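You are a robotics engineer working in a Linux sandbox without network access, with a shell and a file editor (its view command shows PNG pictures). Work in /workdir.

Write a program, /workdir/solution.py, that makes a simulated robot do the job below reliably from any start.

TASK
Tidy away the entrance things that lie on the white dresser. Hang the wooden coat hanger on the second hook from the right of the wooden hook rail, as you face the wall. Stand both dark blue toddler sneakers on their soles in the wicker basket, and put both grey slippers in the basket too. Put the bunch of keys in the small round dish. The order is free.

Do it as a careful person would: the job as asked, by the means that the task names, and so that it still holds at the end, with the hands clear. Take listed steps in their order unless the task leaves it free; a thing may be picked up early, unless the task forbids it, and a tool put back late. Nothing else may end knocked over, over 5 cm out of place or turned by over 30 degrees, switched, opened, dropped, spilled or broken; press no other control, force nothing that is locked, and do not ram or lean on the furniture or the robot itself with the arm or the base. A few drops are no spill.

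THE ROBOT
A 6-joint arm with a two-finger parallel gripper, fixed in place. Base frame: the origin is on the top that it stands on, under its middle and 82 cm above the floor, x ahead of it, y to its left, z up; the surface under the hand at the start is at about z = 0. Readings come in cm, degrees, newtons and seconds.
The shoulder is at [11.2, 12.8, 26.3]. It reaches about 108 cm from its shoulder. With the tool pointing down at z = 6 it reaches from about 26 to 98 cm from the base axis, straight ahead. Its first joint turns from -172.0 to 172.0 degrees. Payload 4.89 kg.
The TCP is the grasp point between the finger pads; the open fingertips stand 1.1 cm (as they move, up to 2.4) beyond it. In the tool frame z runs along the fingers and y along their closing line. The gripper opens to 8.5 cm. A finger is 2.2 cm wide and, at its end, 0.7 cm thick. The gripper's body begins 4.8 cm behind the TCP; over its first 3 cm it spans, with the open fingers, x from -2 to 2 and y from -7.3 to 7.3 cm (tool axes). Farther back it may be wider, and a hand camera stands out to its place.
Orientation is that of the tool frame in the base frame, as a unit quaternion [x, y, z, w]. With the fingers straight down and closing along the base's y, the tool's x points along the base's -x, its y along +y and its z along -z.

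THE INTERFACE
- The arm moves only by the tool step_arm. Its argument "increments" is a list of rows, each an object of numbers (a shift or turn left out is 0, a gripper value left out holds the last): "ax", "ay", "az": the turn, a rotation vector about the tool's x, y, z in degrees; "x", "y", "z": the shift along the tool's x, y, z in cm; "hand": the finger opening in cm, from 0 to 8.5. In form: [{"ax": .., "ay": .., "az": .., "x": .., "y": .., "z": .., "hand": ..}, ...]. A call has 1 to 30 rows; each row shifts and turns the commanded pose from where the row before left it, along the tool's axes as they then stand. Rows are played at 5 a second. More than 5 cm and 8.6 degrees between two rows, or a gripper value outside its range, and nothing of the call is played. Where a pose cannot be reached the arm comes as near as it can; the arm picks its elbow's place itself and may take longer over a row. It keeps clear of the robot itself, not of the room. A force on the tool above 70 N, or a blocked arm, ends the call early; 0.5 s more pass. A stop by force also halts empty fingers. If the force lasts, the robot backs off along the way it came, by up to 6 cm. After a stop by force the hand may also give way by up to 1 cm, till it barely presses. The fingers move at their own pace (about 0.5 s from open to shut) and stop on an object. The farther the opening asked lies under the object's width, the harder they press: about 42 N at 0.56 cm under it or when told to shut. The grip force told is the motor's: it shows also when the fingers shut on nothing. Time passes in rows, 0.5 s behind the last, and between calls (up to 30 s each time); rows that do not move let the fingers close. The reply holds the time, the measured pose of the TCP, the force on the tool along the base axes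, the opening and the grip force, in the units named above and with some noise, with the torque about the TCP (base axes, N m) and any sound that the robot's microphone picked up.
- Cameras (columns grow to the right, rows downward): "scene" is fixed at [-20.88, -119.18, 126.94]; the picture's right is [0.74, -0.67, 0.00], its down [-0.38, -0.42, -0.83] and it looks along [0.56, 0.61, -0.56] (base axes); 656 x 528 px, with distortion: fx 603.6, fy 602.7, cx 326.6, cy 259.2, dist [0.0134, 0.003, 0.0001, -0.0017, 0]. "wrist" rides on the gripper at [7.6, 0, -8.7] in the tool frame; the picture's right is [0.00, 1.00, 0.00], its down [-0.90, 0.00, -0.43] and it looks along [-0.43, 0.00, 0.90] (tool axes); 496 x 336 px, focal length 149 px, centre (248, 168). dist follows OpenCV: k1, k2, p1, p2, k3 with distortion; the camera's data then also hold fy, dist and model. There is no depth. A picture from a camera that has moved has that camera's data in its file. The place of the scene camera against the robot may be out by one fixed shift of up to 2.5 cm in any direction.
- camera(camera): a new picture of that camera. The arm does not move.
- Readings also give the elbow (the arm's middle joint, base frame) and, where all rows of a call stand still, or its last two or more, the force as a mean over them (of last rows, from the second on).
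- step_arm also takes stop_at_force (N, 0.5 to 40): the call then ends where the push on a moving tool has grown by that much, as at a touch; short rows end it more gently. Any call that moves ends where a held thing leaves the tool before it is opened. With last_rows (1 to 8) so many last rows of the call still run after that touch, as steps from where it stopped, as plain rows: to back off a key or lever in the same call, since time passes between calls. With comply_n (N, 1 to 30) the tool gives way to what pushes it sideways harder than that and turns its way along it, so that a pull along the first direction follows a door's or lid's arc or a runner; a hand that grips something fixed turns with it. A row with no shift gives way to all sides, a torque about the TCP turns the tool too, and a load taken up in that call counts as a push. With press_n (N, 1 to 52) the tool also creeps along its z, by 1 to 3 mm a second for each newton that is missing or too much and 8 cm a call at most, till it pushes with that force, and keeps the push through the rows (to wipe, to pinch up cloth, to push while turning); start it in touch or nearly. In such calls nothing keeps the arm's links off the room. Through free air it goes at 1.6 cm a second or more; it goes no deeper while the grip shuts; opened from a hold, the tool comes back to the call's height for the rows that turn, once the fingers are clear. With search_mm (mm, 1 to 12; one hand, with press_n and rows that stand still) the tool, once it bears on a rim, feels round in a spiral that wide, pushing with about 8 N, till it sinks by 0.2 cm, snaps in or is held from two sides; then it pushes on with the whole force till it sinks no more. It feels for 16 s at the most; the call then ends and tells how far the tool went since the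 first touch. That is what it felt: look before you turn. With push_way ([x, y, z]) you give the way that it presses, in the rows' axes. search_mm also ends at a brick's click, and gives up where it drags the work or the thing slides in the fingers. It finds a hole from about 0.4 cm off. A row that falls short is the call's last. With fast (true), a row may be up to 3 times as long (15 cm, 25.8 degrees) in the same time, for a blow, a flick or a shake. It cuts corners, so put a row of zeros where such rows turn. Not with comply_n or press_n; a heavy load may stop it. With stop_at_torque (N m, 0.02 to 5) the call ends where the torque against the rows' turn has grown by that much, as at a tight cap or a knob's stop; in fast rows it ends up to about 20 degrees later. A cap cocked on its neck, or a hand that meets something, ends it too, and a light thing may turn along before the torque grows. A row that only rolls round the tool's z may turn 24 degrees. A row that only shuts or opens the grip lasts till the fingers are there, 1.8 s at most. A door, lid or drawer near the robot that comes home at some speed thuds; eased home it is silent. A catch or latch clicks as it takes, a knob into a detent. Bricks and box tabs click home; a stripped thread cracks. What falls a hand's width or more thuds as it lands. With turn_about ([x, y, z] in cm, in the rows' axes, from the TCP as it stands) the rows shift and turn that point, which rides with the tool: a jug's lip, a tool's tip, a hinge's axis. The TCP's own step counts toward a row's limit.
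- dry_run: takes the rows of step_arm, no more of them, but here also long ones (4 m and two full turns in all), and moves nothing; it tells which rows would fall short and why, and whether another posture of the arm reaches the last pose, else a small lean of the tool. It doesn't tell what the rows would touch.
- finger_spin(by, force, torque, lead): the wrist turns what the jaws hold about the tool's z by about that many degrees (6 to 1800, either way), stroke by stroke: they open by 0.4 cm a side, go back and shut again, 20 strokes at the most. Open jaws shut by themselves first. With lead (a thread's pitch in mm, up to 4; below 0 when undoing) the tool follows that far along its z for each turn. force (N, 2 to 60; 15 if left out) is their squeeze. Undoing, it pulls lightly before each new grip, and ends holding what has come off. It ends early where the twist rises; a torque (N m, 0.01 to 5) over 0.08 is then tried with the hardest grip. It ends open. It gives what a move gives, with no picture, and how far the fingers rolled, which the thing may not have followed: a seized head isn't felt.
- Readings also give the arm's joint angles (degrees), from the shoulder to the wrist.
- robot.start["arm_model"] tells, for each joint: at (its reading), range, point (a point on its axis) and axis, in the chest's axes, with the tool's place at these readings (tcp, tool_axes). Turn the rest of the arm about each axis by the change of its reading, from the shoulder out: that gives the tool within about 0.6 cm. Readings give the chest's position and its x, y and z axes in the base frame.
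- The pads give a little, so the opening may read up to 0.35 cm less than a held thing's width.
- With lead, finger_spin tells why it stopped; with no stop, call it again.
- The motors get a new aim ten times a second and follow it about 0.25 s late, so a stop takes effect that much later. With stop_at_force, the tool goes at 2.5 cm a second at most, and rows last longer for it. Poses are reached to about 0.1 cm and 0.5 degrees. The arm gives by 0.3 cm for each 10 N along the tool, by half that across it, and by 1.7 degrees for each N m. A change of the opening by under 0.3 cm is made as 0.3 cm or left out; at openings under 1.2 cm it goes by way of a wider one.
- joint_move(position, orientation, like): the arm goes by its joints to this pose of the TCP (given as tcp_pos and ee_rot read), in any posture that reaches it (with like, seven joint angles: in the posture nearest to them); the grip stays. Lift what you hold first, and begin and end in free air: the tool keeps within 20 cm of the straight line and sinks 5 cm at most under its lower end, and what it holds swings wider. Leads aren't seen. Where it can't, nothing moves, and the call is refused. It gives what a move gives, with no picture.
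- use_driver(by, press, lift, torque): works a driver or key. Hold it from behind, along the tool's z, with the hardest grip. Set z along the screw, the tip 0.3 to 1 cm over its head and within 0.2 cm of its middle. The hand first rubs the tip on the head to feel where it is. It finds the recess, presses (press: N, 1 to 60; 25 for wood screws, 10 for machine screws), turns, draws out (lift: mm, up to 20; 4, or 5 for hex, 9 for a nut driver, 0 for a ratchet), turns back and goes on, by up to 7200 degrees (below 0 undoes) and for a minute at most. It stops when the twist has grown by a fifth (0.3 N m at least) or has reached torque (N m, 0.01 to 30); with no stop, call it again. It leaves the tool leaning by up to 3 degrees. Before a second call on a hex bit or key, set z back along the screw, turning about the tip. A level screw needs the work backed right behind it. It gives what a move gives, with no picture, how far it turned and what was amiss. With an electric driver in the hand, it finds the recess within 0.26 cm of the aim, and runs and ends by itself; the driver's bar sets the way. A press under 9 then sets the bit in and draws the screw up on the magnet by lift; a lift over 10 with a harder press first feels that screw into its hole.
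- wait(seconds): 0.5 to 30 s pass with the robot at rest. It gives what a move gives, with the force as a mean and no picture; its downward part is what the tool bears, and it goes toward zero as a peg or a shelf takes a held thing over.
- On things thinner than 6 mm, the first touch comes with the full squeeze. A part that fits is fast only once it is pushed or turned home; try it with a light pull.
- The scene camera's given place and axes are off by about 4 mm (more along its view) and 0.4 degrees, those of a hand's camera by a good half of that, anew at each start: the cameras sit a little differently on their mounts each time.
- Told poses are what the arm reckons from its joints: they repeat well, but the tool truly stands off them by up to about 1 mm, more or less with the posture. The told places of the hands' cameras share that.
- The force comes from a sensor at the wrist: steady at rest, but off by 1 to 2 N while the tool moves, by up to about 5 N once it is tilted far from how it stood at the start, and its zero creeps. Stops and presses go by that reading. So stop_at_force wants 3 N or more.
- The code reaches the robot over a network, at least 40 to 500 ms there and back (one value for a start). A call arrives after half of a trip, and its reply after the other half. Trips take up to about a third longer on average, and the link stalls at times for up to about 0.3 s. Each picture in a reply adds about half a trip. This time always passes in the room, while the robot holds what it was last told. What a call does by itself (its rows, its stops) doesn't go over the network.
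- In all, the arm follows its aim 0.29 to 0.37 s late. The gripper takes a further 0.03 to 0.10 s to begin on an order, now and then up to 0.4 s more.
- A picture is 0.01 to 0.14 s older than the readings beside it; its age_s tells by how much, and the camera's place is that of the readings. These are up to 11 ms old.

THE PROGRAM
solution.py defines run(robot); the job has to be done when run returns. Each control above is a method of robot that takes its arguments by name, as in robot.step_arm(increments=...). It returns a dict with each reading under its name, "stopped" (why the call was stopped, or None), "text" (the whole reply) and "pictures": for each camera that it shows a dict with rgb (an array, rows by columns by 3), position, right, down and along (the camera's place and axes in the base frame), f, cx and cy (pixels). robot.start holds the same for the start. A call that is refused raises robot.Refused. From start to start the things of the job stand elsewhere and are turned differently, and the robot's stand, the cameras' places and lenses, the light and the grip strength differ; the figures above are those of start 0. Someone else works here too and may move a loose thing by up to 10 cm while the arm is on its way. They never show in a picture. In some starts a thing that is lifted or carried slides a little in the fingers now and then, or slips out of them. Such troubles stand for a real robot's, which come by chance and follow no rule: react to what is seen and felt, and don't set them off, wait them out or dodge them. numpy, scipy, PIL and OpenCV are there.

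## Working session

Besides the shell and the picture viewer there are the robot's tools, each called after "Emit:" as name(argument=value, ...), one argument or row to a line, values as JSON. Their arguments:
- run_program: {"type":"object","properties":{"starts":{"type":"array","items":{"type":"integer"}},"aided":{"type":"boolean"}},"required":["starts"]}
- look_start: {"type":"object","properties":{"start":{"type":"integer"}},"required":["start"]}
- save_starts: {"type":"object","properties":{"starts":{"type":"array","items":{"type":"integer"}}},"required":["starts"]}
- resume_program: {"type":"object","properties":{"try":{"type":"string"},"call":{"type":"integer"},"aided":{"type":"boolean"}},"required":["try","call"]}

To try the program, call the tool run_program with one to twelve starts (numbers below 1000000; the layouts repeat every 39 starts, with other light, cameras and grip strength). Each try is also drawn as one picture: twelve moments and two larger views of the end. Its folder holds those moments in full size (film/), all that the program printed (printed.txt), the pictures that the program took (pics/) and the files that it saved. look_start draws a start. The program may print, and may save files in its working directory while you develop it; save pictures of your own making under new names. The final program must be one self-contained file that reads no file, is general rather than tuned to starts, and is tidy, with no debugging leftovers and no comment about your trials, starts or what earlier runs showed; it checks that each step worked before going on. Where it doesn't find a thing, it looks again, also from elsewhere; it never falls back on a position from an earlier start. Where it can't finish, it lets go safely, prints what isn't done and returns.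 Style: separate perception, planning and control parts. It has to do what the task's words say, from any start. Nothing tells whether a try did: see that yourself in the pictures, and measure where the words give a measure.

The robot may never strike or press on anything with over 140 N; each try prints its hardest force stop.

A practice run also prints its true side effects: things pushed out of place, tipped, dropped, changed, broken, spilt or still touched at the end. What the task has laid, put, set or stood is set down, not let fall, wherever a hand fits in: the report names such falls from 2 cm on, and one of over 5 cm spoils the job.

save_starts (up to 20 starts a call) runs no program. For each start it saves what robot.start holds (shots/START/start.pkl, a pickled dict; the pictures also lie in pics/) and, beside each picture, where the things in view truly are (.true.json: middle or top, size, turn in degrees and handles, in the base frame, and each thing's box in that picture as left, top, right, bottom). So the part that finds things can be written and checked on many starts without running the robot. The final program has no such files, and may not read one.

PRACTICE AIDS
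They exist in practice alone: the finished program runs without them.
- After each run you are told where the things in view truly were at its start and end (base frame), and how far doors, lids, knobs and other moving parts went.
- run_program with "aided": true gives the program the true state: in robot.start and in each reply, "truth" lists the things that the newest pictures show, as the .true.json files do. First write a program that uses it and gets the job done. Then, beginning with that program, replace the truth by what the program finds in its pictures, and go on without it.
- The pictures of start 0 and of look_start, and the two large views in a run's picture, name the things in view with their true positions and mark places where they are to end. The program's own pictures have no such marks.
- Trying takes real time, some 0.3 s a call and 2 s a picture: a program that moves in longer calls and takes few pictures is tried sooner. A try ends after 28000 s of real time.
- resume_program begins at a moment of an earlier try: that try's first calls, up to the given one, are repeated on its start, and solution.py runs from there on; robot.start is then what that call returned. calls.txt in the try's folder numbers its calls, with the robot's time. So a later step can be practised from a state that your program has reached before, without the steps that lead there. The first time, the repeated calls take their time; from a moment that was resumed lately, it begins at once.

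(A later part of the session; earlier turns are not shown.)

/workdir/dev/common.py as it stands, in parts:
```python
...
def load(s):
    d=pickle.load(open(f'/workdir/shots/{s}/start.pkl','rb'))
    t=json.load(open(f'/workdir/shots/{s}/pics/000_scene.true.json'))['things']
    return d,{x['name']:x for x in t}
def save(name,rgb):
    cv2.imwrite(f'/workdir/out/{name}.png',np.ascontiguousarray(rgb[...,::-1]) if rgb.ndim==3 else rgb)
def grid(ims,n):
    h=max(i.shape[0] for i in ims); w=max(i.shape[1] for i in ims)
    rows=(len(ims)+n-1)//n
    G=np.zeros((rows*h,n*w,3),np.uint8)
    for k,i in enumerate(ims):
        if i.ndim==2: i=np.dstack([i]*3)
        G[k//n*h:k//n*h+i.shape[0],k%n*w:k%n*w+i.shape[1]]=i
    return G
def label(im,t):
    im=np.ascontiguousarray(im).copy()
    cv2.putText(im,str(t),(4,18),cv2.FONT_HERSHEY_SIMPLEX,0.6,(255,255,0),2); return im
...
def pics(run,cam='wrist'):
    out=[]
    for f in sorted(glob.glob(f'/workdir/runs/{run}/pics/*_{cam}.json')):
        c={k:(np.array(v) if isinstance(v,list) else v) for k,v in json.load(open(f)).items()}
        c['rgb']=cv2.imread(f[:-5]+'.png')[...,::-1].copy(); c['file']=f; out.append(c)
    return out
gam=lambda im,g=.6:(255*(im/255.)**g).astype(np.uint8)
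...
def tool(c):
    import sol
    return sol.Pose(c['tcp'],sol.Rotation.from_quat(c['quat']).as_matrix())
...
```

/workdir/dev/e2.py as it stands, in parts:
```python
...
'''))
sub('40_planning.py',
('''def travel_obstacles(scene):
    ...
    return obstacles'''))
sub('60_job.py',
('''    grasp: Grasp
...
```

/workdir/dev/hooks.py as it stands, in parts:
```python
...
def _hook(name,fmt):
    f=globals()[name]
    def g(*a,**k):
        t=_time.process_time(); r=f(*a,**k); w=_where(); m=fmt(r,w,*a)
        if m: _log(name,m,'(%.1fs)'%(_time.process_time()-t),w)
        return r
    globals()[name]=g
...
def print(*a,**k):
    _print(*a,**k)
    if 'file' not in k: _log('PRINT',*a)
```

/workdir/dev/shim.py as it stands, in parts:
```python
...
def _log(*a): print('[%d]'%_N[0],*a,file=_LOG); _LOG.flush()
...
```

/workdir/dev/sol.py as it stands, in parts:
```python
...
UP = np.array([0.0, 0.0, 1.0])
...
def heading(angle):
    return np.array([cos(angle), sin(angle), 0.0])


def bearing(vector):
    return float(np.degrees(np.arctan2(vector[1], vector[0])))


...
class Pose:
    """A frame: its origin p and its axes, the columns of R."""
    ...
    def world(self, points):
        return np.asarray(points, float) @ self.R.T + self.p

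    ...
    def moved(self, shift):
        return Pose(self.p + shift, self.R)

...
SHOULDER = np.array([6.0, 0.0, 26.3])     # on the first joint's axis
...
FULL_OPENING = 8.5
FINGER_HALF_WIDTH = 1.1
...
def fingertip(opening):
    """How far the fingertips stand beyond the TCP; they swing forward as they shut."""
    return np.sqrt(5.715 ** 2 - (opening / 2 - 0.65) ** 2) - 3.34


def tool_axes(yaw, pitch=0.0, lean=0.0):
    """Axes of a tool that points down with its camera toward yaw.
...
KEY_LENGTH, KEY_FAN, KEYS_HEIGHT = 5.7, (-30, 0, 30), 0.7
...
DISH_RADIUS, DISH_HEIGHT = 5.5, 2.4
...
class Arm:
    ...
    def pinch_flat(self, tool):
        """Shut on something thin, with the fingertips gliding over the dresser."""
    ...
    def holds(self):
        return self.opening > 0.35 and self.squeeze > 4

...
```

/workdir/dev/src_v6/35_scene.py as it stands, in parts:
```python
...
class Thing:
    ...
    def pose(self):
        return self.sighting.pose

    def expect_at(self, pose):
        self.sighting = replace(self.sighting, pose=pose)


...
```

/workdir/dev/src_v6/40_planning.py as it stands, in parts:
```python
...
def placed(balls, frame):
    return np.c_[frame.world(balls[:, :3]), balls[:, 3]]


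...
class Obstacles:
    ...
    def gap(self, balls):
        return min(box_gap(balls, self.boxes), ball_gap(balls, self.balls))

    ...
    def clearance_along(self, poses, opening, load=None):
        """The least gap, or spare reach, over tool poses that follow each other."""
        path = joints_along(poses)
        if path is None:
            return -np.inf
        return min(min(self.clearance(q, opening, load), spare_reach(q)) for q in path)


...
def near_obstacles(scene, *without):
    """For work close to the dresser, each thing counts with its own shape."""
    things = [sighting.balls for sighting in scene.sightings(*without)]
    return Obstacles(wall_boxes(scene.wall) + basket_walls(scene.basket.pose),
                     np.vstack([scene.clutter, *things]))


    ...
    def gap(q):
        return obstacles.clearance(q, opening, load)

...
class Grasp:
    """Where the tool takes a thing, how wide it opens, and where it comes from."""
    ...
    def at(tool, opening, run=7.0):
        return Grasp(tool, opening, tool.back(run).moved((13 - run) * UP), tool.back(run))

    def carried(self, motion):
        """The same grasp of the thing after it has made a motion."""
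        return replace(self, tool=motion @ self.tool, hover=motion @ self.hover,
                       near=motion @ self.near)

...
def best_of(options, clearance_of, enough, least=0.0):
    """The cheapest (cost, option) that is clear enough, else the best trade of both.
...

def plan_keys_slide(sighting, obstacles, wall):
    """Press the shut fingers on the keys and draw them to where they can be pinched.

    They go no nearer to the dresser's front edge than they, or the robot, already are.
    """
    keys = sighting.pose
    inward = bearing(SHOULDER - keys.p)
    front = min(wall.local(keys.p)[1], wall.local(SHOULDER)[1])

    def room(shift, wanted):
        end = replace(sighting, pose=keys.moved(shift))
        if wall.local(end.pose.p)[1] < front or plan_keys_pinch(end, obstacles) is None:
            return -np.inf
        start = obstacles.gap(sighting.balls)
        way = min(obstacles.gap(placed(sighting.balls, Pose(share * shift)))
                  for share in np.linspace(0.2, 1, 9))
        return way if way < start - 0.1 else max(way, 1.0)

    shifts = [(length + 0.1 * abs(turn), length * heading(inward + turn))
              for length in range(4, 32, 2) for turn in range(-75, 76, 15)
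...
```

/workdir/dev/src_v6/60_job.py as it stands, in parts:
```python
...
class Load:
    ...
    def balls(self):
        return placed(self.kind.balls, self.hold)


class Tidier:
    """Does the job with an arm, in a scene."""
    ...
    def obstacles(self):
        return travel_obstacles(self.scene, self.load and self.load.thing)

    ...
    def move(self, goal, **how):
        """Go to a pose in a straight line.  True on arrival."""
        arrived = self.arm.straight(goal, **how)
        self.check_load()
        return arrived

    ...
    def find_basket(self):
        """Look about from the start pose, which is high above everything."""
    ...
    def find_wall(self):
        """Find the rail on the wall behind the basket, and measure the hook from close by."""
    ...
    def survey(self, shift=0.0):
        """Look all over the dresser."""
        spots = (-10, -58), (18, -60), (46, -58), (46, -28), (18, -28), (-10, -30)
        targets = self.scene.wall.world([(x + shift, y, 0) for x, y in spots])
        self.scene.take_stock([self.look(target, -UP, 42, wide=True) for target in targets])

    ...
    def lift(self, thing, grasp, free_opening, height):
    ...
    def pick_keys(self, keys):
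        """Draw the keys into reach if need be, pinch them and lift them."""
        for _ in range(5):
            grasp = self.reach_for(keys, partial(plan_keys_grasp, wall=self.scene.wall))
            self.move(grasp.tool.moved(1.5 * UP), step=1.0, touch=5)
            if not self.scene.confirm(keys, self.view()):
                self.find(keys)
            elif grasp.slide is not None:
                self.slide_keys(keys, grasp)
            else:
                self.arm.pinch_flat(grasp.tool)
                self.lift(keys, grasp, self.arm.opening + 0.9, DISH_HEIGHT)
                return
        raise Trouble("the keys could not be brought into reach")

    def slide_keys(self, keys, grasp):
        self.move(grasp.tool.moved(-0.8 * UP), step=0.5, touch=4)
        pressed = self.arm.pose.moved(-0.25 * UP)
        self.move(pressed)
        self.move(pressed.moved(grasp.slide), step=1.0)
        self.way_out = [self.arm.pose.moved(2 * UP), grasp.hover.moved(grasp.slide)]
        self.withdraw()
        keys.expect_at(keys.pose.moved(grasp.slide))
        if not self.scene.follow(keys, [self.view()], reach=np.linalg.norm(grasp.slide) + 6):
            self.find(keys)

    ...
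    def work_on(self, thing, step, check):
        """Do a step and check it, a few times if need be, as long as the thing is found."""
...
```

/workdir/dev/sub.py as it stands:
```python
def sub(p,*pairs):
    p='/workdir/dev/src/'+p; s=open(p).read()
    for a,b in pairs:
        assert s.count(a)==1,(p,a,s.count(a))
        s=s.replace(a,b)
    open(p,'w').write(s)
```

View /workdir/out/a.png

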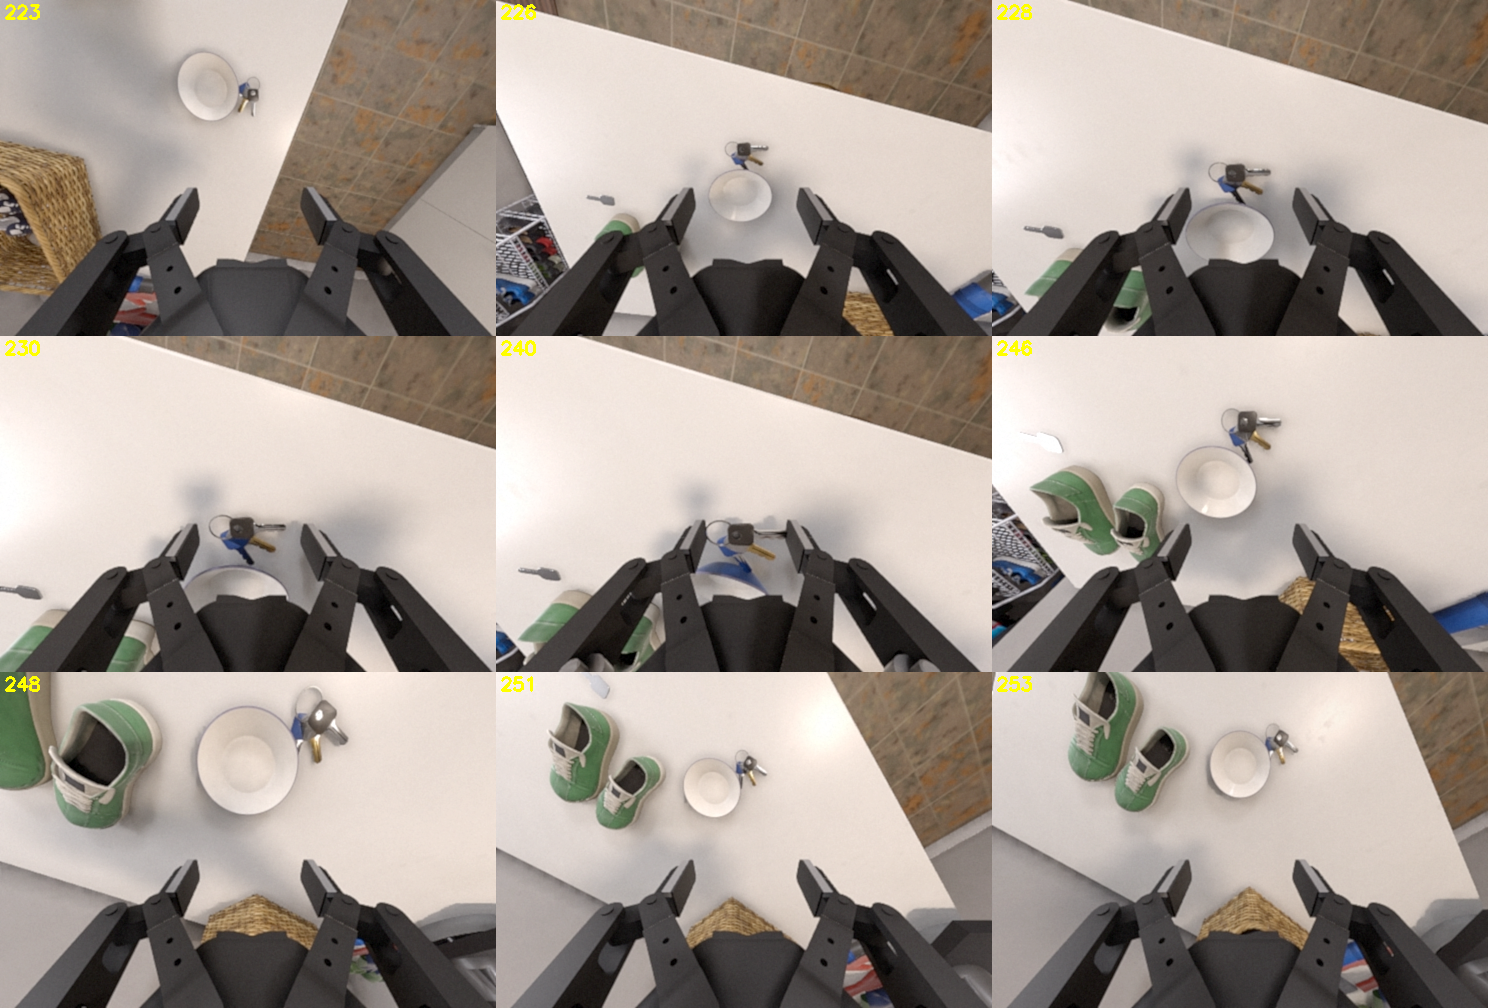

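```bash
cd /workdir/dev; python -c "
from common import *
P=pics('037_start227')
print([c['file'].split('/')[-1][:3] for c in P])
sel=[c for c in P if 78<=int(c['file'].split('/')[-1][:3])<=130]
save('a',grid([label(gam(c['rgb'],.7),c['file'].split('/')[-1][:3]) for c in sel[:16]],4))
"; cat build.sh; cat summ.py; ls; cat x_*.py | head -120
```

```text
['000', '002', '005', '007', '011', '014', '016', '019', '021', '024', '026', '029', '031', '034', '038', '040', '048', '052', '055', '057', '060', '063', '066', '074', '077', '080', '082', '084', '088', '091', '093', '102', '106', '108', '110', '114', '116', '120', '122', '124', '132', '135', '137', '139', '143', '145', '154', '156', '159', '161', '163', '165', '168', '170', '172', '175', '177', '179', '181', '184', '187', '189', '191', '194', '210', '212', '214', '217', '219', '230', '236', '238', '240', '242', '245', '247', '249']
#!/bin/sh
cd /workdir/dev
if [ "$1" = final ]; then cat src/*.py > ../solution.py
elif [ "$1" = debug ]; then cat src/*.py shim.py hooks.py > ../solution.py
else cat src/*.py $1 shim.py hooks.py > ../solution.py; fi
cat src/*.py > sol.py
python3 -c "import ast;ast.parse(open('/workdir/solution.py').read())"
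import sys,re,glob,collections,numpy as np
for pat in sys.argv[1:]:
  G=collections.defaultdict(list)
  for d in sorted(glob.glob(f'/workdir/runs/{pat}*/')):
    name=d.split('/')[-2][4:]; out=[]
    for l in open(d+'log.txt'):
        n=l.split()[0]
        if 'PRINT' in l and 'Everything' not in l: out.append(n+l.split('PRINT')[1].strip()[:70])
        elif 'STOP' in l:
            m=re.search(r'(\w+<\S+) (\[.*)',l); w=m.group(1)
            if not any(k in w for k in('set_down','pinch_flat','slide_keys')) or 'changed by' not in l: out.append(n+'STOP '+l.split(':')[1][:25]+' '+w[-36:]+m.group(2))
        elif 'sound' in l or 'heard' in l or 'short' in l or ('None' in l.split('|')[0] and 'plan_' in l and 'pinch' not in l and 'slide None' not in l): out.append(l.strip()[:110])
        m=re.match(r'\[\d+\] (refine|search|find_rail) (\w+) ([-\d.]+) seen ([\d.]+).*err \[(.*)\] (-?\d+) .*s\) (\S+)',l)
        if m:
            e=np.array(m.group(5).split(),float); w='<'.join(m.group(7).split('<')[:3]) 
            G[m.group(2),m.group(1)[0]+':'+w].append((float(m.group(3)),np.linalg.norm(e[:2]),abs(e[2]),name+n))
    print(name,'; '.join(out))
  if len(sys.argv)==2:
   for k,v in sorted(G.items()):
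    ok=[x for x in v if x[1]<3.5] or v
    lo=min(ok); w=max(ok,key=lambda x:x[1])
    print('%-8s%-46s n%3d/%3d sc %.2f(%s) med %.2f  err med %.1f max %.1f(%s) z %.1f'%(k[0],k[1][:45],len(ok),len(v),lo[0],lo[3][5:],np.median([x[0] for x in ok]),np.median([x[1] for x in ok]),w[1],w[3][5:],max(x[2] for x in ok)))
build.sh
cal.py
common.py
e1.py
e2.py
e3.py
e4.py
e5.py
e6.py
e7.py
ed1.py
ed2.py
ed3.py
ed4.py
ed5.py
fallen.pkl
fallen2.pkl
falls.py
fposes.pkl
held.pkl
held2.pkl
held3.pkl
hooks.py
hsum.py
lib0.py
mkfallen.py
sel.sh
sheet.py
shim.py
sol.py
src
src_v1
src_v2
src_v3
src_v4
src_v5
src_v6
sub.py
summ.py
t1.py
t10.py
t11.py
t12.py
t13.py
t2.py
t20.py
t21.py
t22.py
t23.py
t24.py
t25.py
t26.py
t27.py
t3.py
t30.py
t31.py
t32.py
t33.py
t34.py
t35.py
t36.py
t37.py
t38.py
t39.py
t4.py
t40.py
t41.py
t42.py
t43.py
t44.py
t45.py
t5.py
t50.py
t51.py
t52.py
t53.py
t54.py
t55.py
t56.py
t57.py
t58.py
t59.py
t6.py
t60.py
t61.py
t62.py
t7.py
t8.py
thread.py
tune.py
x_drop.py
x_dry.py
x_fall.py
x_grip.py
x_hfall.py
x_resume.py
x_stick.py
x_tip.py


# ---------------- practice only: let the hanger fall on purpose ----------------
_DROPS=[3]
_rng=np.random.default_rng(1); _T=[None]; _budget=[None]
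_init=Tidier.__init__
def _init2(s,r):
    global _rng
    _init(s,r); _T[0]=s; _rng=np.random.default_rng(int(abs(r.start['pictures']['wrist']['rgb'].astype(int).sum()))%100000)
Tidier.__init__=_init2
_play0=Arm._play
def _play1(s,poses,opening=None,touch=None):
    t=_T[0]
    if t is None or t.load is None or t.load.kind is not HANGER: _budget[0]=None
    elif _DROPS[0]>0 and opening is None:
        if _budget[0] is None: _budget[0]=_rng.uniform(25,75) if s.aim.p[2]<6 else _rng.uniform(20,50)
        for i,(a,b) in enumerate(zip([s.aim,*poses],poses)):
            _budget[0]-=a.gap(b)[0]
            if _budget[0]<0 or t.scene.hook.local(b.p)[1]>-13 and b.p[2]>55:
                _DROPS[0]-=1; _budget[0]=None
                if i: _play0(s,poses[:i])
                _play0(s,[s.aim]*2,6)
                s.rest(1.0)
                if abs(s.aim.R[2,1])>.5: _play0(s,[s.aim.back(3),s.aim.back(6)])
                s.rest(1.0); s.fingers(0); _log('FALL',t.scene.wall.local(s.pose.p).round(1)); return False
    return _play0(s,poses,opening,touch)
Arm._play=_play1
def _tidy(s):
    s.find_basket(); s.find_wall(); s.survey()
    for shoe in s.scene.shoes: s.work_on(shoe,s.stow_shoe,s.check_shoe)
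    for _ in range(2):
        if not s.scene.hanger.done: s.work_on(s.scene.hanger,s.hang_hanger,s.check_hanger)
Tidier.tidy=_tidy

def _tidy(self):
    import re
    arm=self.arm; rng=np.random.default_rng(3); out=[]; O=Obstacles()
    while len(out)<420:
        q=np.array([rng.uniform(-110,60),rng.uniform(-40,85),rng.uniform(15,160),rng.uniform(20,230),rng.choice([rng.uniform(12,165),rng.uniform(125,165)]),rng.uniform(-170,170)])
        Q=np.linspace(arm.joints,q,31)
        if tool_at(q).p[2]<3 or O.clearance(q,8.5)<-2 or min(O.clearance(x,8.5) for x in Q[:24:3])<0: continue
        P=[tool_at(x) for x in Q]; P[0]=arm.pose
        rows=[dict(zip(("x","y","z","ax","ay","az"),map(float,[*a.local(b.p),*a.turn_to(b)]))) for a,b in zip(P,P[1:])]
        try: t=arm.robot.dry_run(increments=rows)['text']
        except arm.robot.Refused as e: continue
        out.append((Q,t))
    _pickle.dump(out,open('dry.pkl','wb'))
Tidier.tidy=_tidy


# ---------------- practice only: let things fall on purpose ----------------
_FALLS={'sneaker':2,'slipper':2,'hanger':0,'keys':0}
_ONLY_SHOES=True
_rng=np.random.default_rng(1); _left={}; _T=[None]; _budget=[None]
_init=Tidier.__init__
def _init2(s,r):
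    global _rng
    _init(s,r); _T[0]=s; _rng=np.random.default_rng(int(abs(r.start['pictures']['wrist']['rgb'].astype(int).sum()))%100000)
Tidier.__init__=_init2
_play0=Arm._play
def _play1(s,poses,opening=None,touch=None):
    t=_T[0]
    if t is None or t.load is None: _budget[0]=None
    elif _left.setdefault(t.load.thing,_FALLS[t.load.thing.name])>0 and touch is None and opening is None:
        if _budget[0] is None: _budget[0]=_rng.uniform(6,32)
        for i,(a,b) in enumerate(zip([s.aim,*poses],poses)):
            _budget[0]-=a.gap(b)[0]
            if _budget[0]<0:
                _left[t.load.thing]-=1; _budget[0]=None
                if i: _play0(s,poses[:i])
                _play0(s,(poses[i:i+3]+[poses[-1]]*3)[:3] if i+3>len(poses) else poses[i:i+3],8.5)
                s.rest(1.0); s.fingers(0); _log('FALL',t.load.thing.name,s.pose.p.round(1)); return False
    return _play0(s,poses,opening,touch)
Arm._play=_play1
if _ONLY_SHOES:
    def _tidy(s):
        s.find_basket(); s.find_wall(); s.survey()
        for _ in range(2):
            for shoe in s.scene.shoes:
                if not shoe.done: s.work_on(shoe,s.stow_shoe,s.check_shoe)
    Tidier.tidy=_tidy


# ---------------- practice only: which grip holds the hanger ----------------
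_SETS=[(1,6.5,0,0),(1,7.5,0,0),(1,9,0,0),(1,7.5,12,0),(1,7.5,20,0),(1,7.5,20,.3),(1,6.5,20,.3),(1,5.5,20,.3),(1,6.5,-15,.1),(1,5.5,-15,.1),(1,4.5,0,.1),(1,2.2,0,.1),(-1,7,0,.1),(-1,2.2,0,.1)]
def _tidy(s):
    h=s.scene.hanger
    s.travel(Pose((55,-25,40),tool_axes(0)),8.5); s.view()
    T=_TRUTH; x=T['basket']; s.scene.basket.sighting=Sighting(BASKET,Pose.flat(*x['top'][:2],x['yaw']),1,1)
    s.scene.wall=s.scene.basket.pose@RAIL_FROM_BASKET
    for side,out,pitch,deep in _SETS:
        x=T['wooden hanger']; P=Pose.flat(*x['centre'][:2],x['yaw']); h.sighting=Sighting(HANGER,P,1,1)
        slope=HANGER_SLOPE if out>4 else 16; op=6.3 if out>4 else 7.2
        point=hanger_arm(side*out)*(1,1,0) if out>4 else np.array([side*1.9,0.35,0])
        point[2]=0.15+(fingertip(3.5)-fingertip(op))*cos(pitch)-deep
        g=low_grasp(point,slope if side<0 else 180-slope,pitch,op).carried(P)
        if joints_along([g.hover,g.tool]) is None: print(side,out,pitch,'unreachable'); continue
        s.travel(g.hover,op); s.move(g.near); s.move(g.tool,step=1,touch=8); s.arm.fingers(1.0); w=s.arm.opening; f=s.arm.force[2]
        s.move(g.tool.moved(15*UP)); s.arm.rest(1); s.view(); x=T['wooden hanger']
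        print(side,out,pitch,deep,'w %.2f %.2f sq %.0f fz %.0f'%(w,s.arm.opening,s.arm.squeeze,f),'tilt',x['tilt'])
        s.move(g.tool.moved(.3*UP),step=1); s.arm.fingers(op); s.move(g.near); s.move(g.hover); s.view()
Tidier.tidy=_tidy


# ---------------- practice only: let the hanger go over the basket ----------------
_T=[None]; _budget=[None]; _left=[2]
_init=Tidier.__init__
def _init2(s,r):
    global _rng
    _init(s,r); _T[0]=s; _rng=np.random.default_rng(int(abs(r.start['pictures']['wrist']['rgb'].astype(int).sum()))%100000)
Tidier.__init__=_init2
_play0=Arm._play
def _play1(s,poses,opening=None,touch=None):
    t=_T[0]
    if t is None or t.load is None: _budget[0]=None
    elif t.load.kind is HANGER and _left[0]>0 and opening is None and 'thread' in _where(1)+_where(4):
        if _budget[0] is None: _budget[0]=_rng.uniform(0,45)
        for i,(a,b) in enumerate(zip([s.aim,*poses],poses)):
            if apart(b.p,t.scene.basket.pose.p)<22 and b.p[2]>28: _budget[0]-=a.gap(b)[0]
            if _budget[0]<0:
```

View /workdir/out/a.png

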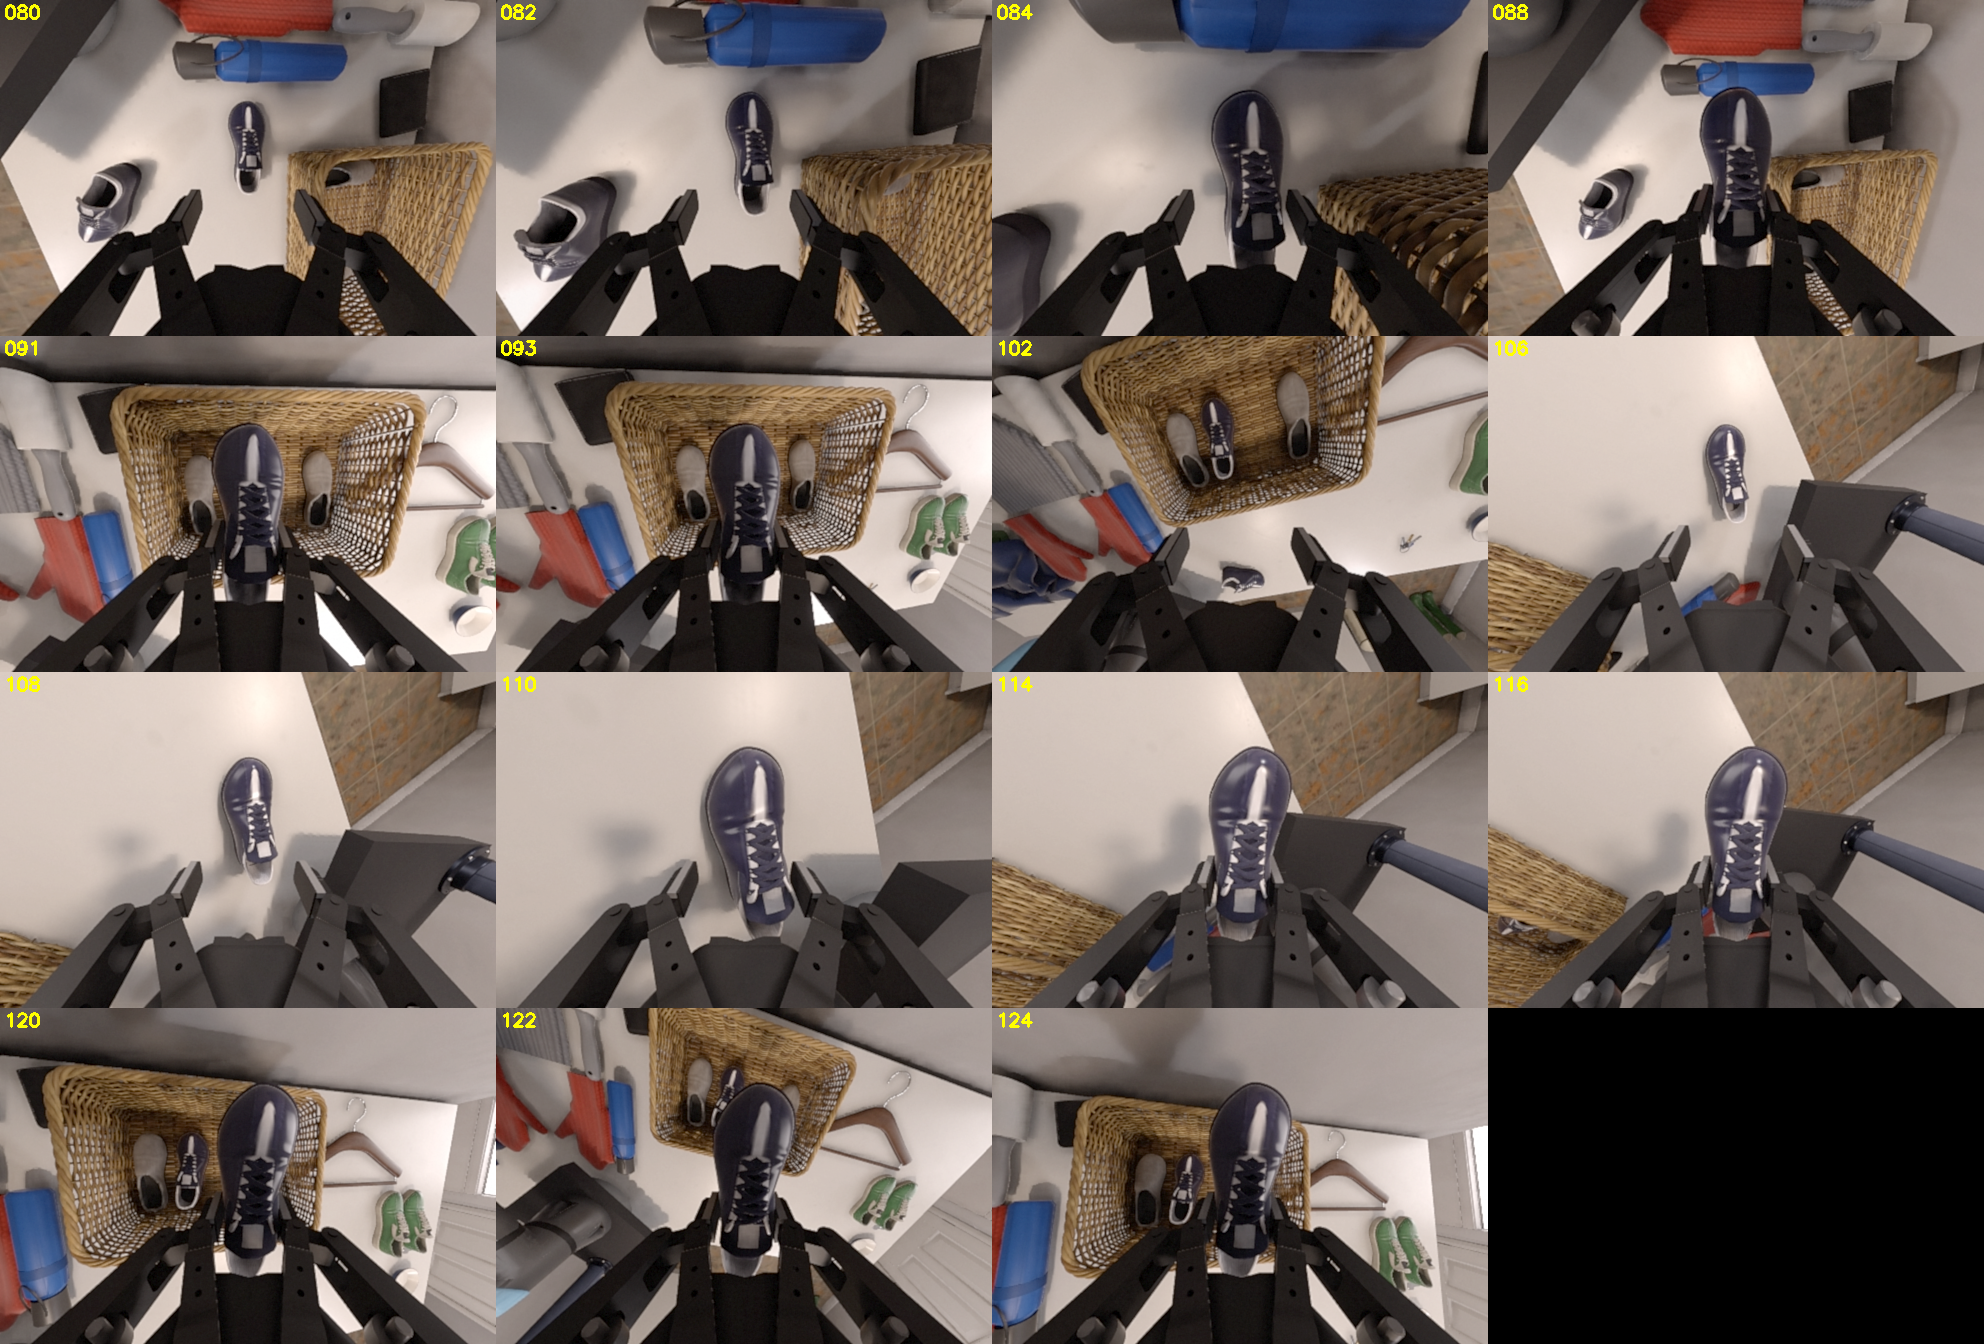

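```bash
cd /workdir/dev; cat > ed6.py <<'EOF'
from sub import sub
sub('40_planning.py',
("""def plan_keys_slide(sighting, obstacles, wall):
""","""def room_to_rise(balls, obstacles):
    \"\"\"The least gap of something that is lifted off the dresser; a rim may overhang it.\"\"\"
    return min(obstacles.gap(placed(balls, Pose(rise * UP))) for rise in range(4))


def plan_keys_freeing(sighting, tool, obstacles):
    \"\"\"How far to draw the pinched keys aside, so that they catch on nothing as they rise.\"\"\"
    def room(shift, _):
        return min(room_to_rise(placed(sighting.balls, Pose(shift)), obstacles),
                   obstacles.clearance_along([tool.moved(shift)], FULL_OPENING - 1) + 0.5)

    shifts = [(4 * length, length * heading(way))
              for length in range(4) for way in range(0, 360 if length else 1, 20)]
    return best_of(shifts, room, enough=1.5, least=-np.inf)


def plan_keys_slide(sighting, obstacles, wall):
"""),
("""        start = obstacles.gap(sighting.balls)
        way = min(obstacles.gap(placed(sighting.balls, Pose(share * shift)))
                  for share in np.linspace(0.2, 1, 9))
        return way if way < start - 0.1 else max(way, 1.0)
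""","""        start = obstacles.gap(sighting.balls)
        way = min(obstacles.gap(placed(sighting.balls, Pose(share * shift)))
                  for share in np.linspace(0.2, 1, 9))
        return min(way if way < start - 0.1 else max(way, 1.0),
                   max(0.5 * room_to_rise(end.balls, obstacles), 0.2))
"""))
sub('60_job.py',
("""                self.arm.pinch_flat(grasp.tool)
                self.lift(keys, grasp, self.arm.opening + 0.9, DISH_HEIGHT)
                return
""","""                self.arm.pinch_flat(grasp.tool)
                self.lift_keys(keys, grasp)
                return
"""),
("""    def slide_keys(self, keys, grasp):
""","""    def lift_keys(self, keys, grasp):
        shift = plan_keys_freeing(keys.sighting, self.arm.aim, near_obstacles(self.scene, keys))
        if shift.any() and self.arm.holds():
            self.move(self.arm.aim.moved(shift + 0.1 * UP), step=0.6)
            keys.expect_at(keys.pose.moved(shift))
            grasp = grasp.carried(Pose(shift))
        self.lift(keys, grasp, self.arm.opening + 0.9, DISH_HEIGHT)

    def slide_keys(self, keys, grasp):
"""))
EOF
python ed6.py; cat hooks.py; cat src/35_scene.py
```

```text
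import time as _time
_NAMES={'sneaker':['left toddler sneaker','right toddler sneaker'],'slipper':['left kids slipper','right kids slipper'],'keys':['bunch of keys'],'dish':['key dish'],'hanger':['wooden hanger'],'basket':['basket'],'rail':['fourth hook rail hook']}
def _err(s):
    if s is None: return 'None'
    out='%s %.2f seen %.1f at %s yaw %.0f tilt %.0f'%(s.kind.name,s.score,s.seen,s.pose.p.round(1),s.pose.yaw,s.pose.tilt)
    T=[_TRUTH[n] for n in _NAMES[s.kind.name] if n in _TRUTH]
    if T:
        mid={'sneaker':(0,0,3.6),'slipper':(0,0,2.2),'keys':(0,0,.35),'hanger':(0,0,.7),'rail':(13.93,-5.5,66.8)}.get(s.kind.name,(0,0,.8)); m=s.pose.world(mid)
        x=min(T,key=lambda x:np.linalg.norm(np.array(x.get('centre',x.get('top')))-m)); e=m-x.get('centre',x.get('top'))
        out+=' | err %s %.0f ttilt %s'%(e.round(1),wrap(s.pose.yaw-x['yaw']) if s.kind.name!='dish' else 0,x.get('tilt'))
    return out
def _hook(name,fmt):
    f=globals()[name]
    def g(*a,**k):
        t=_time.process_time(); r=f(*a,**k); w=_where(); m=fmt(r,w,*a)
        if m: _log(name,m,'(%.1fs)'%(_time.process_time()-t),w)
        return r
    globals()[name]=g
def _tool(p):
    q=joints_for(p); return '%s q %s'%(p.p.round(1),None if q is None else q.round().astype(int))
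_hook('refine',lambda r,w,*a: None if w.startswith(('search<','best<see_held','fit<','best<measure','best<find_rail')) else _err(r))
for _n in ('see_held_hanger','see_held_shoe'): _hook(_n,lambda r,w,*a:_err(r))
_hook('measure_wall',lambda r,w,*a:_err(Sighting(RAIL,r,1,1)))
_hook('search',lambda r,w,*a: '; '.join([_err(s) for s in r[:1]]+['%.2f@%.0f,%.0f'%(s.score,*s.pose.p[:2]) for s in r[1:4]]))
_hook('find_rail',lambda r,w,*a:_err(r))
_hook('find_clutter',lambda r,w,*a:(np.save('clutter%d.npy'%_N[0],r),len(r))[1])
for _n in ('plan_shoe_grasp','plan_shoe_drop','plan_hanger_grasp','plan_hanger_rescue','plan_hanger_aside','plan_keys_pinch','plan_keys_slide','plan_keys_drop'):
    _hook(_n,lambda r,w,*a: None if 'room' in w else 'None' if r is None else _tool(r.tool)+' tilt %.0f open %s slide %s'%(180-r.tool.tilt,getattr(r,'opening',''),getattr(r,'slide','')))
_hook('plan_route',lambda r,w,*a:'None %s %s'%(a[0].round(),a[1].round()) if r is None else None)
_print=print
def print(*a,**k):
    _print(*a,**k)
    if 'file' not in k: _log('PRINT',*a)


# ---- What is known of the room ----------------------------------------------

@dataclass(eq=False)
class Thing:
    """One of the things of the job."""
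    kinds: tuple
    sighting: Sighting = None
    done: bool = False
    handled: bool = False                    # it has been let go, and may lie in any way

    @property
    def name(self):
        return self.kinds[0].name

    @property
    def pose(self):
        return self.sighting.pose

    def expect_at(self, pose):
        self.sighting = replace(self.sighting, pose=pose)


class Scene:
    """Where everything is, kept up to date from views."""

    def __init__(self):
        self.wall = None
        self.basket, self.dish = Thing((BASKET,)), Thing((DISH,))
        self.hanger, self.keys = Thing((HANGER,)), Thing((KEYS, KEYS_OVERTURNED))
        self.sneakers = [Thing((SNEAKER,)) for _ in range(2)]
        self.slippers = [Thing((SLIPPER,)) for _ in range(2)]
        self.shoes = self.slippers + self.sneakers
        self.loose = [self.hanger, *self.sneakers, *self.slippers, self.dish, self.keys]
        self.clutter = np.zeros((0, 4))
        self.keep_out = []                   # boxes in which a fallen thing may stand
        self.mirages = []                    # sightings that a closer look has refuted
        self.first_views, self.first_sightings = [], []

    @property
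    def hook(self):
        return self.wall @ Pose((HOOK_PLACES[-2], 0, 0))

    @property
    def dresser(self):
        return Box(self.wall, (-45, -80, 0), (80, -2, 0))

    @property
    def basket_floor(self):
        floor = self.basket.pose.moved(BASKET_FLOOR * UP)
        return Box(floor, (*-BASKET_INSIDE, 0), (*BASKET_INSIDE, 0))

    def sightings(self, *without):
        return [thing.sighting for thing in self.loose if thing.sighting and thing not in without]

    def in_basket(self, sighting):
        middle = self.basket.pose.local(sighting.middle)
        return bool((np.abs(middle[:2]) < BASKET_INSIDE).all() and middle[2] < BASKET_HEIGHT - 2)

    def is_stowed(self, shoe):
        """Sneakers have to stand on their soles, and slippers must leave them room for that."""
        if not self.in_basket(shoe.sighting):
            return False
        if shoe in self.sneakers:
            return shoe.pose.tilt < 20
        aside = np.abs(self.basket.pose.local(shoe.sighting.balls[:, :3])[:, 0]).min() > 6.5
        return aside or all(sneaker.done for sneaker in self.sneakers)

    def take_stock(self, views):
        """From views of the whole dresser, place all that is not known yet."""
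        self.follow_basket(views)
        for thing in self.loose:
            if thing.sighting is None:
                thing.sighting = self.best_sighting(thing, views, self.dresser)
        known = [self.basket.sighting, *self.sightings()]
        self.clutter = find_clutter(views, self.dresser, [sighting.balls for sighting in known])
        if not self.first_views:
            self.first_views, self.first_sightings = views, self.sightings()

    def is_background(self, sighting):
        """Whether the first views show the same there, though nothing of the job lay there."""
        if any(sighting.overlaps(first) for first in self.first_sightings):
            return False
        return judge(sighting.kind, self.first_views, sighting.pose).score > 0.6 * sighting.score

    def cuts_basket(self, sighting):
        """Whether the thing would have to pass through the basket's side to lie there."""
        low = placed(sighting.balls, self.basket.pose.inverse())
        low = low[low[:, 2] < BASKET_HEIGHT - 3]
        beyond = (np.abs(low[:, :2]) - BASKET_INSIDE).max(1) - low[:, 2] * sin(BASKET_FLARE)
        return (beyond - low[:, 3] < -1.0).any() and (beyond + low[:, 3] > 2.5).any()

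    def is_credible(self, thing, sighting):
        if self.cuts_basket(sighting):
            return False
        if not thing.handled:                # a first sighting is always checked from closer by
            return sighting.convincing(1.0 if thing.sighting else 0.85)
        if self.in_basket(sighting) and thing is not self.hanger:    # only wood is like wicker
            return sighting.convincing(0.7)
        return sighting.convincing(0.9) and not self.is_background(sighting)

    def best_sighting(self, thing, views, area, guess=None):
        """The best credible sighting of a thing in an area, or None."""
        found = []
        if guess and thing is self.hanger and guess.middle[2] > 1.5:
            found.append(refine(HANGER, views, guess.pose, ANY_WAY / 2, caution=0.02))
        elif guess:
            found.append(refine(guess.kind, views, guess.pose, level_freedom(guess.pose, 0.6, 3)))
        if thing.handled and thing is self.hanger and len(views) > 2:
            found += [replace(s, score=s.score - 0.05) for s in search_fallen_hanger(views, area)
                      if s.middle[2] > 1.5 and s.floor > -1.5]       # lying flat is more likely
        if thing.handled:
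            for kind in thing.kinds:
                found += [s for s in search(kind, views, area, kind.rests) if not self.in_basket(s)]
                if area.distance(self.basket.pose.p) < BASKET_OUTSIDE[0]:
                    inside = search(kind, views, self.basket_floor, kind.rests)
                    found += filter(self.in_basket, inside)
        else:
            found += search(thing.kinds[0], views, area, count=6 if guess else 12)
        others = self.sightings(thing) + ([] if guess else self.mirages)
        taken = [s for s in others if s.kind in thing.kinds or not thing.handled and not guess]
        return next(iter(distinct([s for s in found if self.is_credible(thing, s)], taken)), None)

    def follow(self, thing, views, reach=16):
        """Find a thing near where it was.  True if it is there."""
        found = self.best_sighting(thing, views, around(thing.pose.p, reach), thing.sighting)
        if found and thing.handled and thing in self.shoes:
            freedom = settling_freedom(found.pose)
            settled = refine(found.kind, views, found.pose, freedom, caution=0.02)
            found = settled if settled.score > found.score + 0.06 else found
        thing.sighting = found or thing.sighting
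        return found is not None

    def confirm(self, thing, view):
        """Whether a close view shows a thing in its place, which it also corrects."""
        before = thing.sighting
        now = refine(before.kind, [view], before.pose, level_freedom(before.pose, 0.4, 3))
        shift, turn = before.pose.gap(now.pose)
        there = now.score > 0.7 * now.kind.convincing and shift < 1.2 and turn < 10
        if there:
            thing.sighting = now
        return there

    def confirm_basket(self, view):
        """Whether a view from just above the basket shows it in its place."""
        pose = self.basket.pose
        return refine(BASKET, [view], pose, level_freedom(pose, 0.4, 1), caution=0.03).score > 0.42

    def follow_basket(self, views):
        """Keep up with the basket, and with what is in it, if it has been moved."""
        before = self.basket.pose
        found = [refine(BASKET, views, before, level_freedom(before, 0.7, 1.5))]
        if not found[0].convincing():
            found += find_moved_basket(views, before)
        now = max(found, key=lambda sighting: sighting.score * (sighting.seen > 0.6))
        if not now.convincing(0.8) or now.seen < 0.6:
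            return
        if apart(now.pose.p, before.p) > 2:
            for shoe in self.shoes:
                if shoe.done:
                    shoe.expect_at(now.pose @ before.inverse() @ shoe.pose)
        self.basket.sighting = now

    def keys_are_in_dish(self, views):
        dish = self.dish.pose.p
        return any(s.convincing() and apart(s.pose.p, dish) < DISH_FLOOR_RADIUS
                   for kind in self.keys.kinds
                   for s in search(kind, views, around(dish, 4, DISH_FLOOR + 0.2), count=4))
```

```bash
cd /workdir/dev; cat > ed7.py <<'EOF'
from sub import sub
sub('40_planning.py',
("def plan_keys_freeing(sighting, tool, obstacles):","def plan_keys_freeing(sighting, tool, opening, obstacles):"),
("""        return min(room_to_rise(placed(sighting.balls, Pose(shift)), obstacles),
                   obstacles.clearance_along([tool.moved(shift)], FULL_OPENING - 1) + 0.5)
""","""        if shift.any() and obstacles.clearance_along([tool.moved(shift)], opening) < 0.2:
            return -np.inf
        return room_to_rise(placed(sighting.balls, Pose(shift)), obstacles)
"""))
sub('60_job.py',
("""        shift = plan_keys_freeing(keys.sighting, self.arm.aim, near_obstacles(self.scene, keys))
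        if shift.any() and self.arm.holds():
            self.move(self.arm.aim.moved(shift + 0.1 * UP), step=0.6)
""","""        arm, obstacles = self.arm, near_obstacles(self.scene, keys)
        shift = plan_keys_freeing(keys.sighting, arm.aim, arm.opening, obstacles)
        if shift.any() and arm.holds():
            self.move(arm.aim.moved(shift + 0.1 * UP), step=0.6)
"""),
("""            grasp = grasp.carried(Pose(shift))
        self.lift(keys, grasp, self.arm.opening + 0.9, DISH_HEIGHT)
""","""            grasp = grasp.carried(Pose(shift))
        self.lift(keys, grasp, arm.opening + 0.9, DISH_HEIGHT)
"""))
EOF
python ed7.py
cat >> hooks.py <<'EOF'
_hook('plan_keys_freeing',lambda r,w,*a:'shift %s room %.1f'%(r.round(1),room_to_rise(a[0].balls,a[3])))
EOF
cat > x_rim.py <<'EOF'


# ---------------- practice only: first push the keys up to the dish ----------------
_T=[None]; _done=[False]
_init=Tidier.__init__
def _init2(s,r):
    _init(s,r); _T[0]=s
Tidier.__init__=_init2
_pkg=plan_keys_grasp
def plan_keys_grasp(sighting,obstacles,wall):
    if _done[0]: return _pkg(sighting,obstacles,wall)
    keys,dish=sighting.pose,_T[0].scene.dish.pose.p
    way=heading(bearing(dish-keys.p)); L=0
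    while L<45 and np.min(np.linalg.norm((sighting.balls[:,:3]+L*way-dish)[:,:2],axis=1))>4.9: L+=.1
    shift=L*way; inward=bearing(SHOULDER-keys.p)
    def press(turn, pitch):
        axes = tool_axes(inward + 180 + turn, pitch)
        edge = (-FINGER_HALF_WIDTH * np.sign(pitch), 0, fingertip(0))
        heads = keys.world((-0.6, 0.4, KEYS_HEIGHT))
        return Grasp.at(Pose(heads - axes @ edge, axes), 0.0, run=4.0)
    def clearance(option, wanted):
        return min(press(*option).carried(Pose(share * shift)).clearance(obstacles, wanted) for share in (0, 0.5, 1))
    options = [(pitch + 0.1 * abs(turn), (turn, pitch)) for pitch in range(5, 61, 5) for turn in range(-40, 41, 5)]
    option = best_of(options, clearance, enough=.6)
    ok=option is not None and min(obstacles.gap(placed(sighting.balls,Pose(s*shift))) for s in np.linspace(0,.7,9))>.3
    _log('RIM',L,option,ok)
    if not ok: _done[0]=True; return _pkg(sighting,obstacles,wall)
    return replace(press(*option),slide=shift)
_slide=Tidier.slide_keys
def _slide2(s,k,g):
    _done[0]=True; return _slide(s,k,g)
Tidier.slide_keys=_slide2
def _tidy(s):
    s.find_basket(); s.find_wall(); s.survey()
    for _ in range(2):
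        if not s.scene.keys.done: s.work_on(s.scene.keys,s.put_keys_in_dish,s.check_keys)
Tidier.tidy=_tidy
EOF
sh build.sh x_rim.py; python - <<'EOF'
from common import *
import os
for s in sorted(map(int,os.listdir('/workdir/shots'))):
    try:
        d,T=load(s); k=T['bunch of keys']; h=T['key dish']
        a=np.array(k.get('centre',k.get('top'))[:2]); b=np.array(h.get('centre',h.get('top'))[:2])
        print(s,a,b,round(np.linalg.norm(a-b)),round(np.linalg.norm(a-(11,13))),round(np.linalg.norm(b-(11,13))),end=' | ')
    except Exception as e: pass
EOF
```

```text
0 [ 92.5 -46.1] [ 75.  -75.5] 34 101 109 | 1 [ 85.6 -43.6] [ 82.7 -70.6] 27 94 110 | 2 [ 24.9 -27.1] [37.5 -4.3] 26 42 32 | 3 [ 79.1 -45.4] [ 75.3 -66.1] 21 90 102 | 4 [ 65.6 -57.3] [ 72.6 -73.5] 18 89 106 | 5 [ 64.6 -37.4] [ 81.7 -67.2] 34 74 107 | 6 [83.4 22.2] [99.9  0.2] 28 73 90 | 7 [94.7 27.6] [103.4  -3.6] 32 85 94 | 8 [96.5 32.5] [110.6   4. ] 32 88 100 | 9 [ 82.2 -66.1] [ 62.9 -63.8] 19 106 93 | 10 [ 75.6 -62.3] [ 63.8 -70.7] 14 99 99 | 11 [ 78.4 -37.8] [ 74.2 -74.2] 37 84 108 | 12 [ 85.3 -50.6] [ 73.8 -60.1] 15 98 96 | 13 [ 79.8 -47.9] [ 81.9 -70.5] 23 92 110 | 14 [ 58.9 -51.2] [ 73.5 -72.7] 26 80 106 | 15 [ 76.2 -39.4] [ 82.9 -70.8] 32 84 110 | 16 [ 76.7 -66.9] [ 63.4 -55.9] 17 103 87 | 17 [111.    9.8] [100.3  -5.4] 19 100 91 | 18 [92.3 34. ] [110.7   2.4] 37 84 100 | 19 [67.7 82.1] [62.  57.1] 26 89 67 | 20 [ 92.4 -45.8] [ 68.8 -63. ] 29 100 95 | 21 [ 82.9 -40.8] [ 72.6 -73.1] 34 90 106 | 22 [ 88.1 -46.3] [ 76.2 -75.1] 31 97 110 | 23 [ 82.3 -71.4] [ 60.5 -66.5] 22 110 94 | 24 [ 88.3 -51.1] [ 66.3 -68.5] 28 100 98 | 25 [ 90.  -52.9] [ 74.1 -79. ] 31 103 112 | 26 [ 84.2 -46.9] [ 60.6 -57.3] 26 95 86 | 27 [110.6   8.8] [95.9 -0.2] 17 100 86 | 28 [ 93.4 -47.1] [ 79.9 -73.2] 29 102 110 | 29 [ 79.7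 -66.5] [ 69.  -57.5] 14 105 91 | 30 [91.6 18.2] [110.1  10.1] 20 81 99 | 31 [88.3 32.5] [109.7   6.3] 34 80 99 | 32 [ 60.8 -56. ] [ 76.5 -67.6] 20 85 104 | 33 [ 83.8 -56.2] [ 57.4 -52.3] 27 100 80 | 34 [ 68.  -48.4] [ 72.9 -74.4] 26 84 107 | 35 [ 86.1 -39.6] [ 73.6 -78.4] 41 92 111 | 36 [ 86.1 -46.2] [ 60.  -59.4] 29 96 87 | 37 [ 83.5 -41.5] [ 65.2 -66.9] 31 91 97 | 38 [95.  23.7] [107.6   1.2] 26 85 97 | 
```

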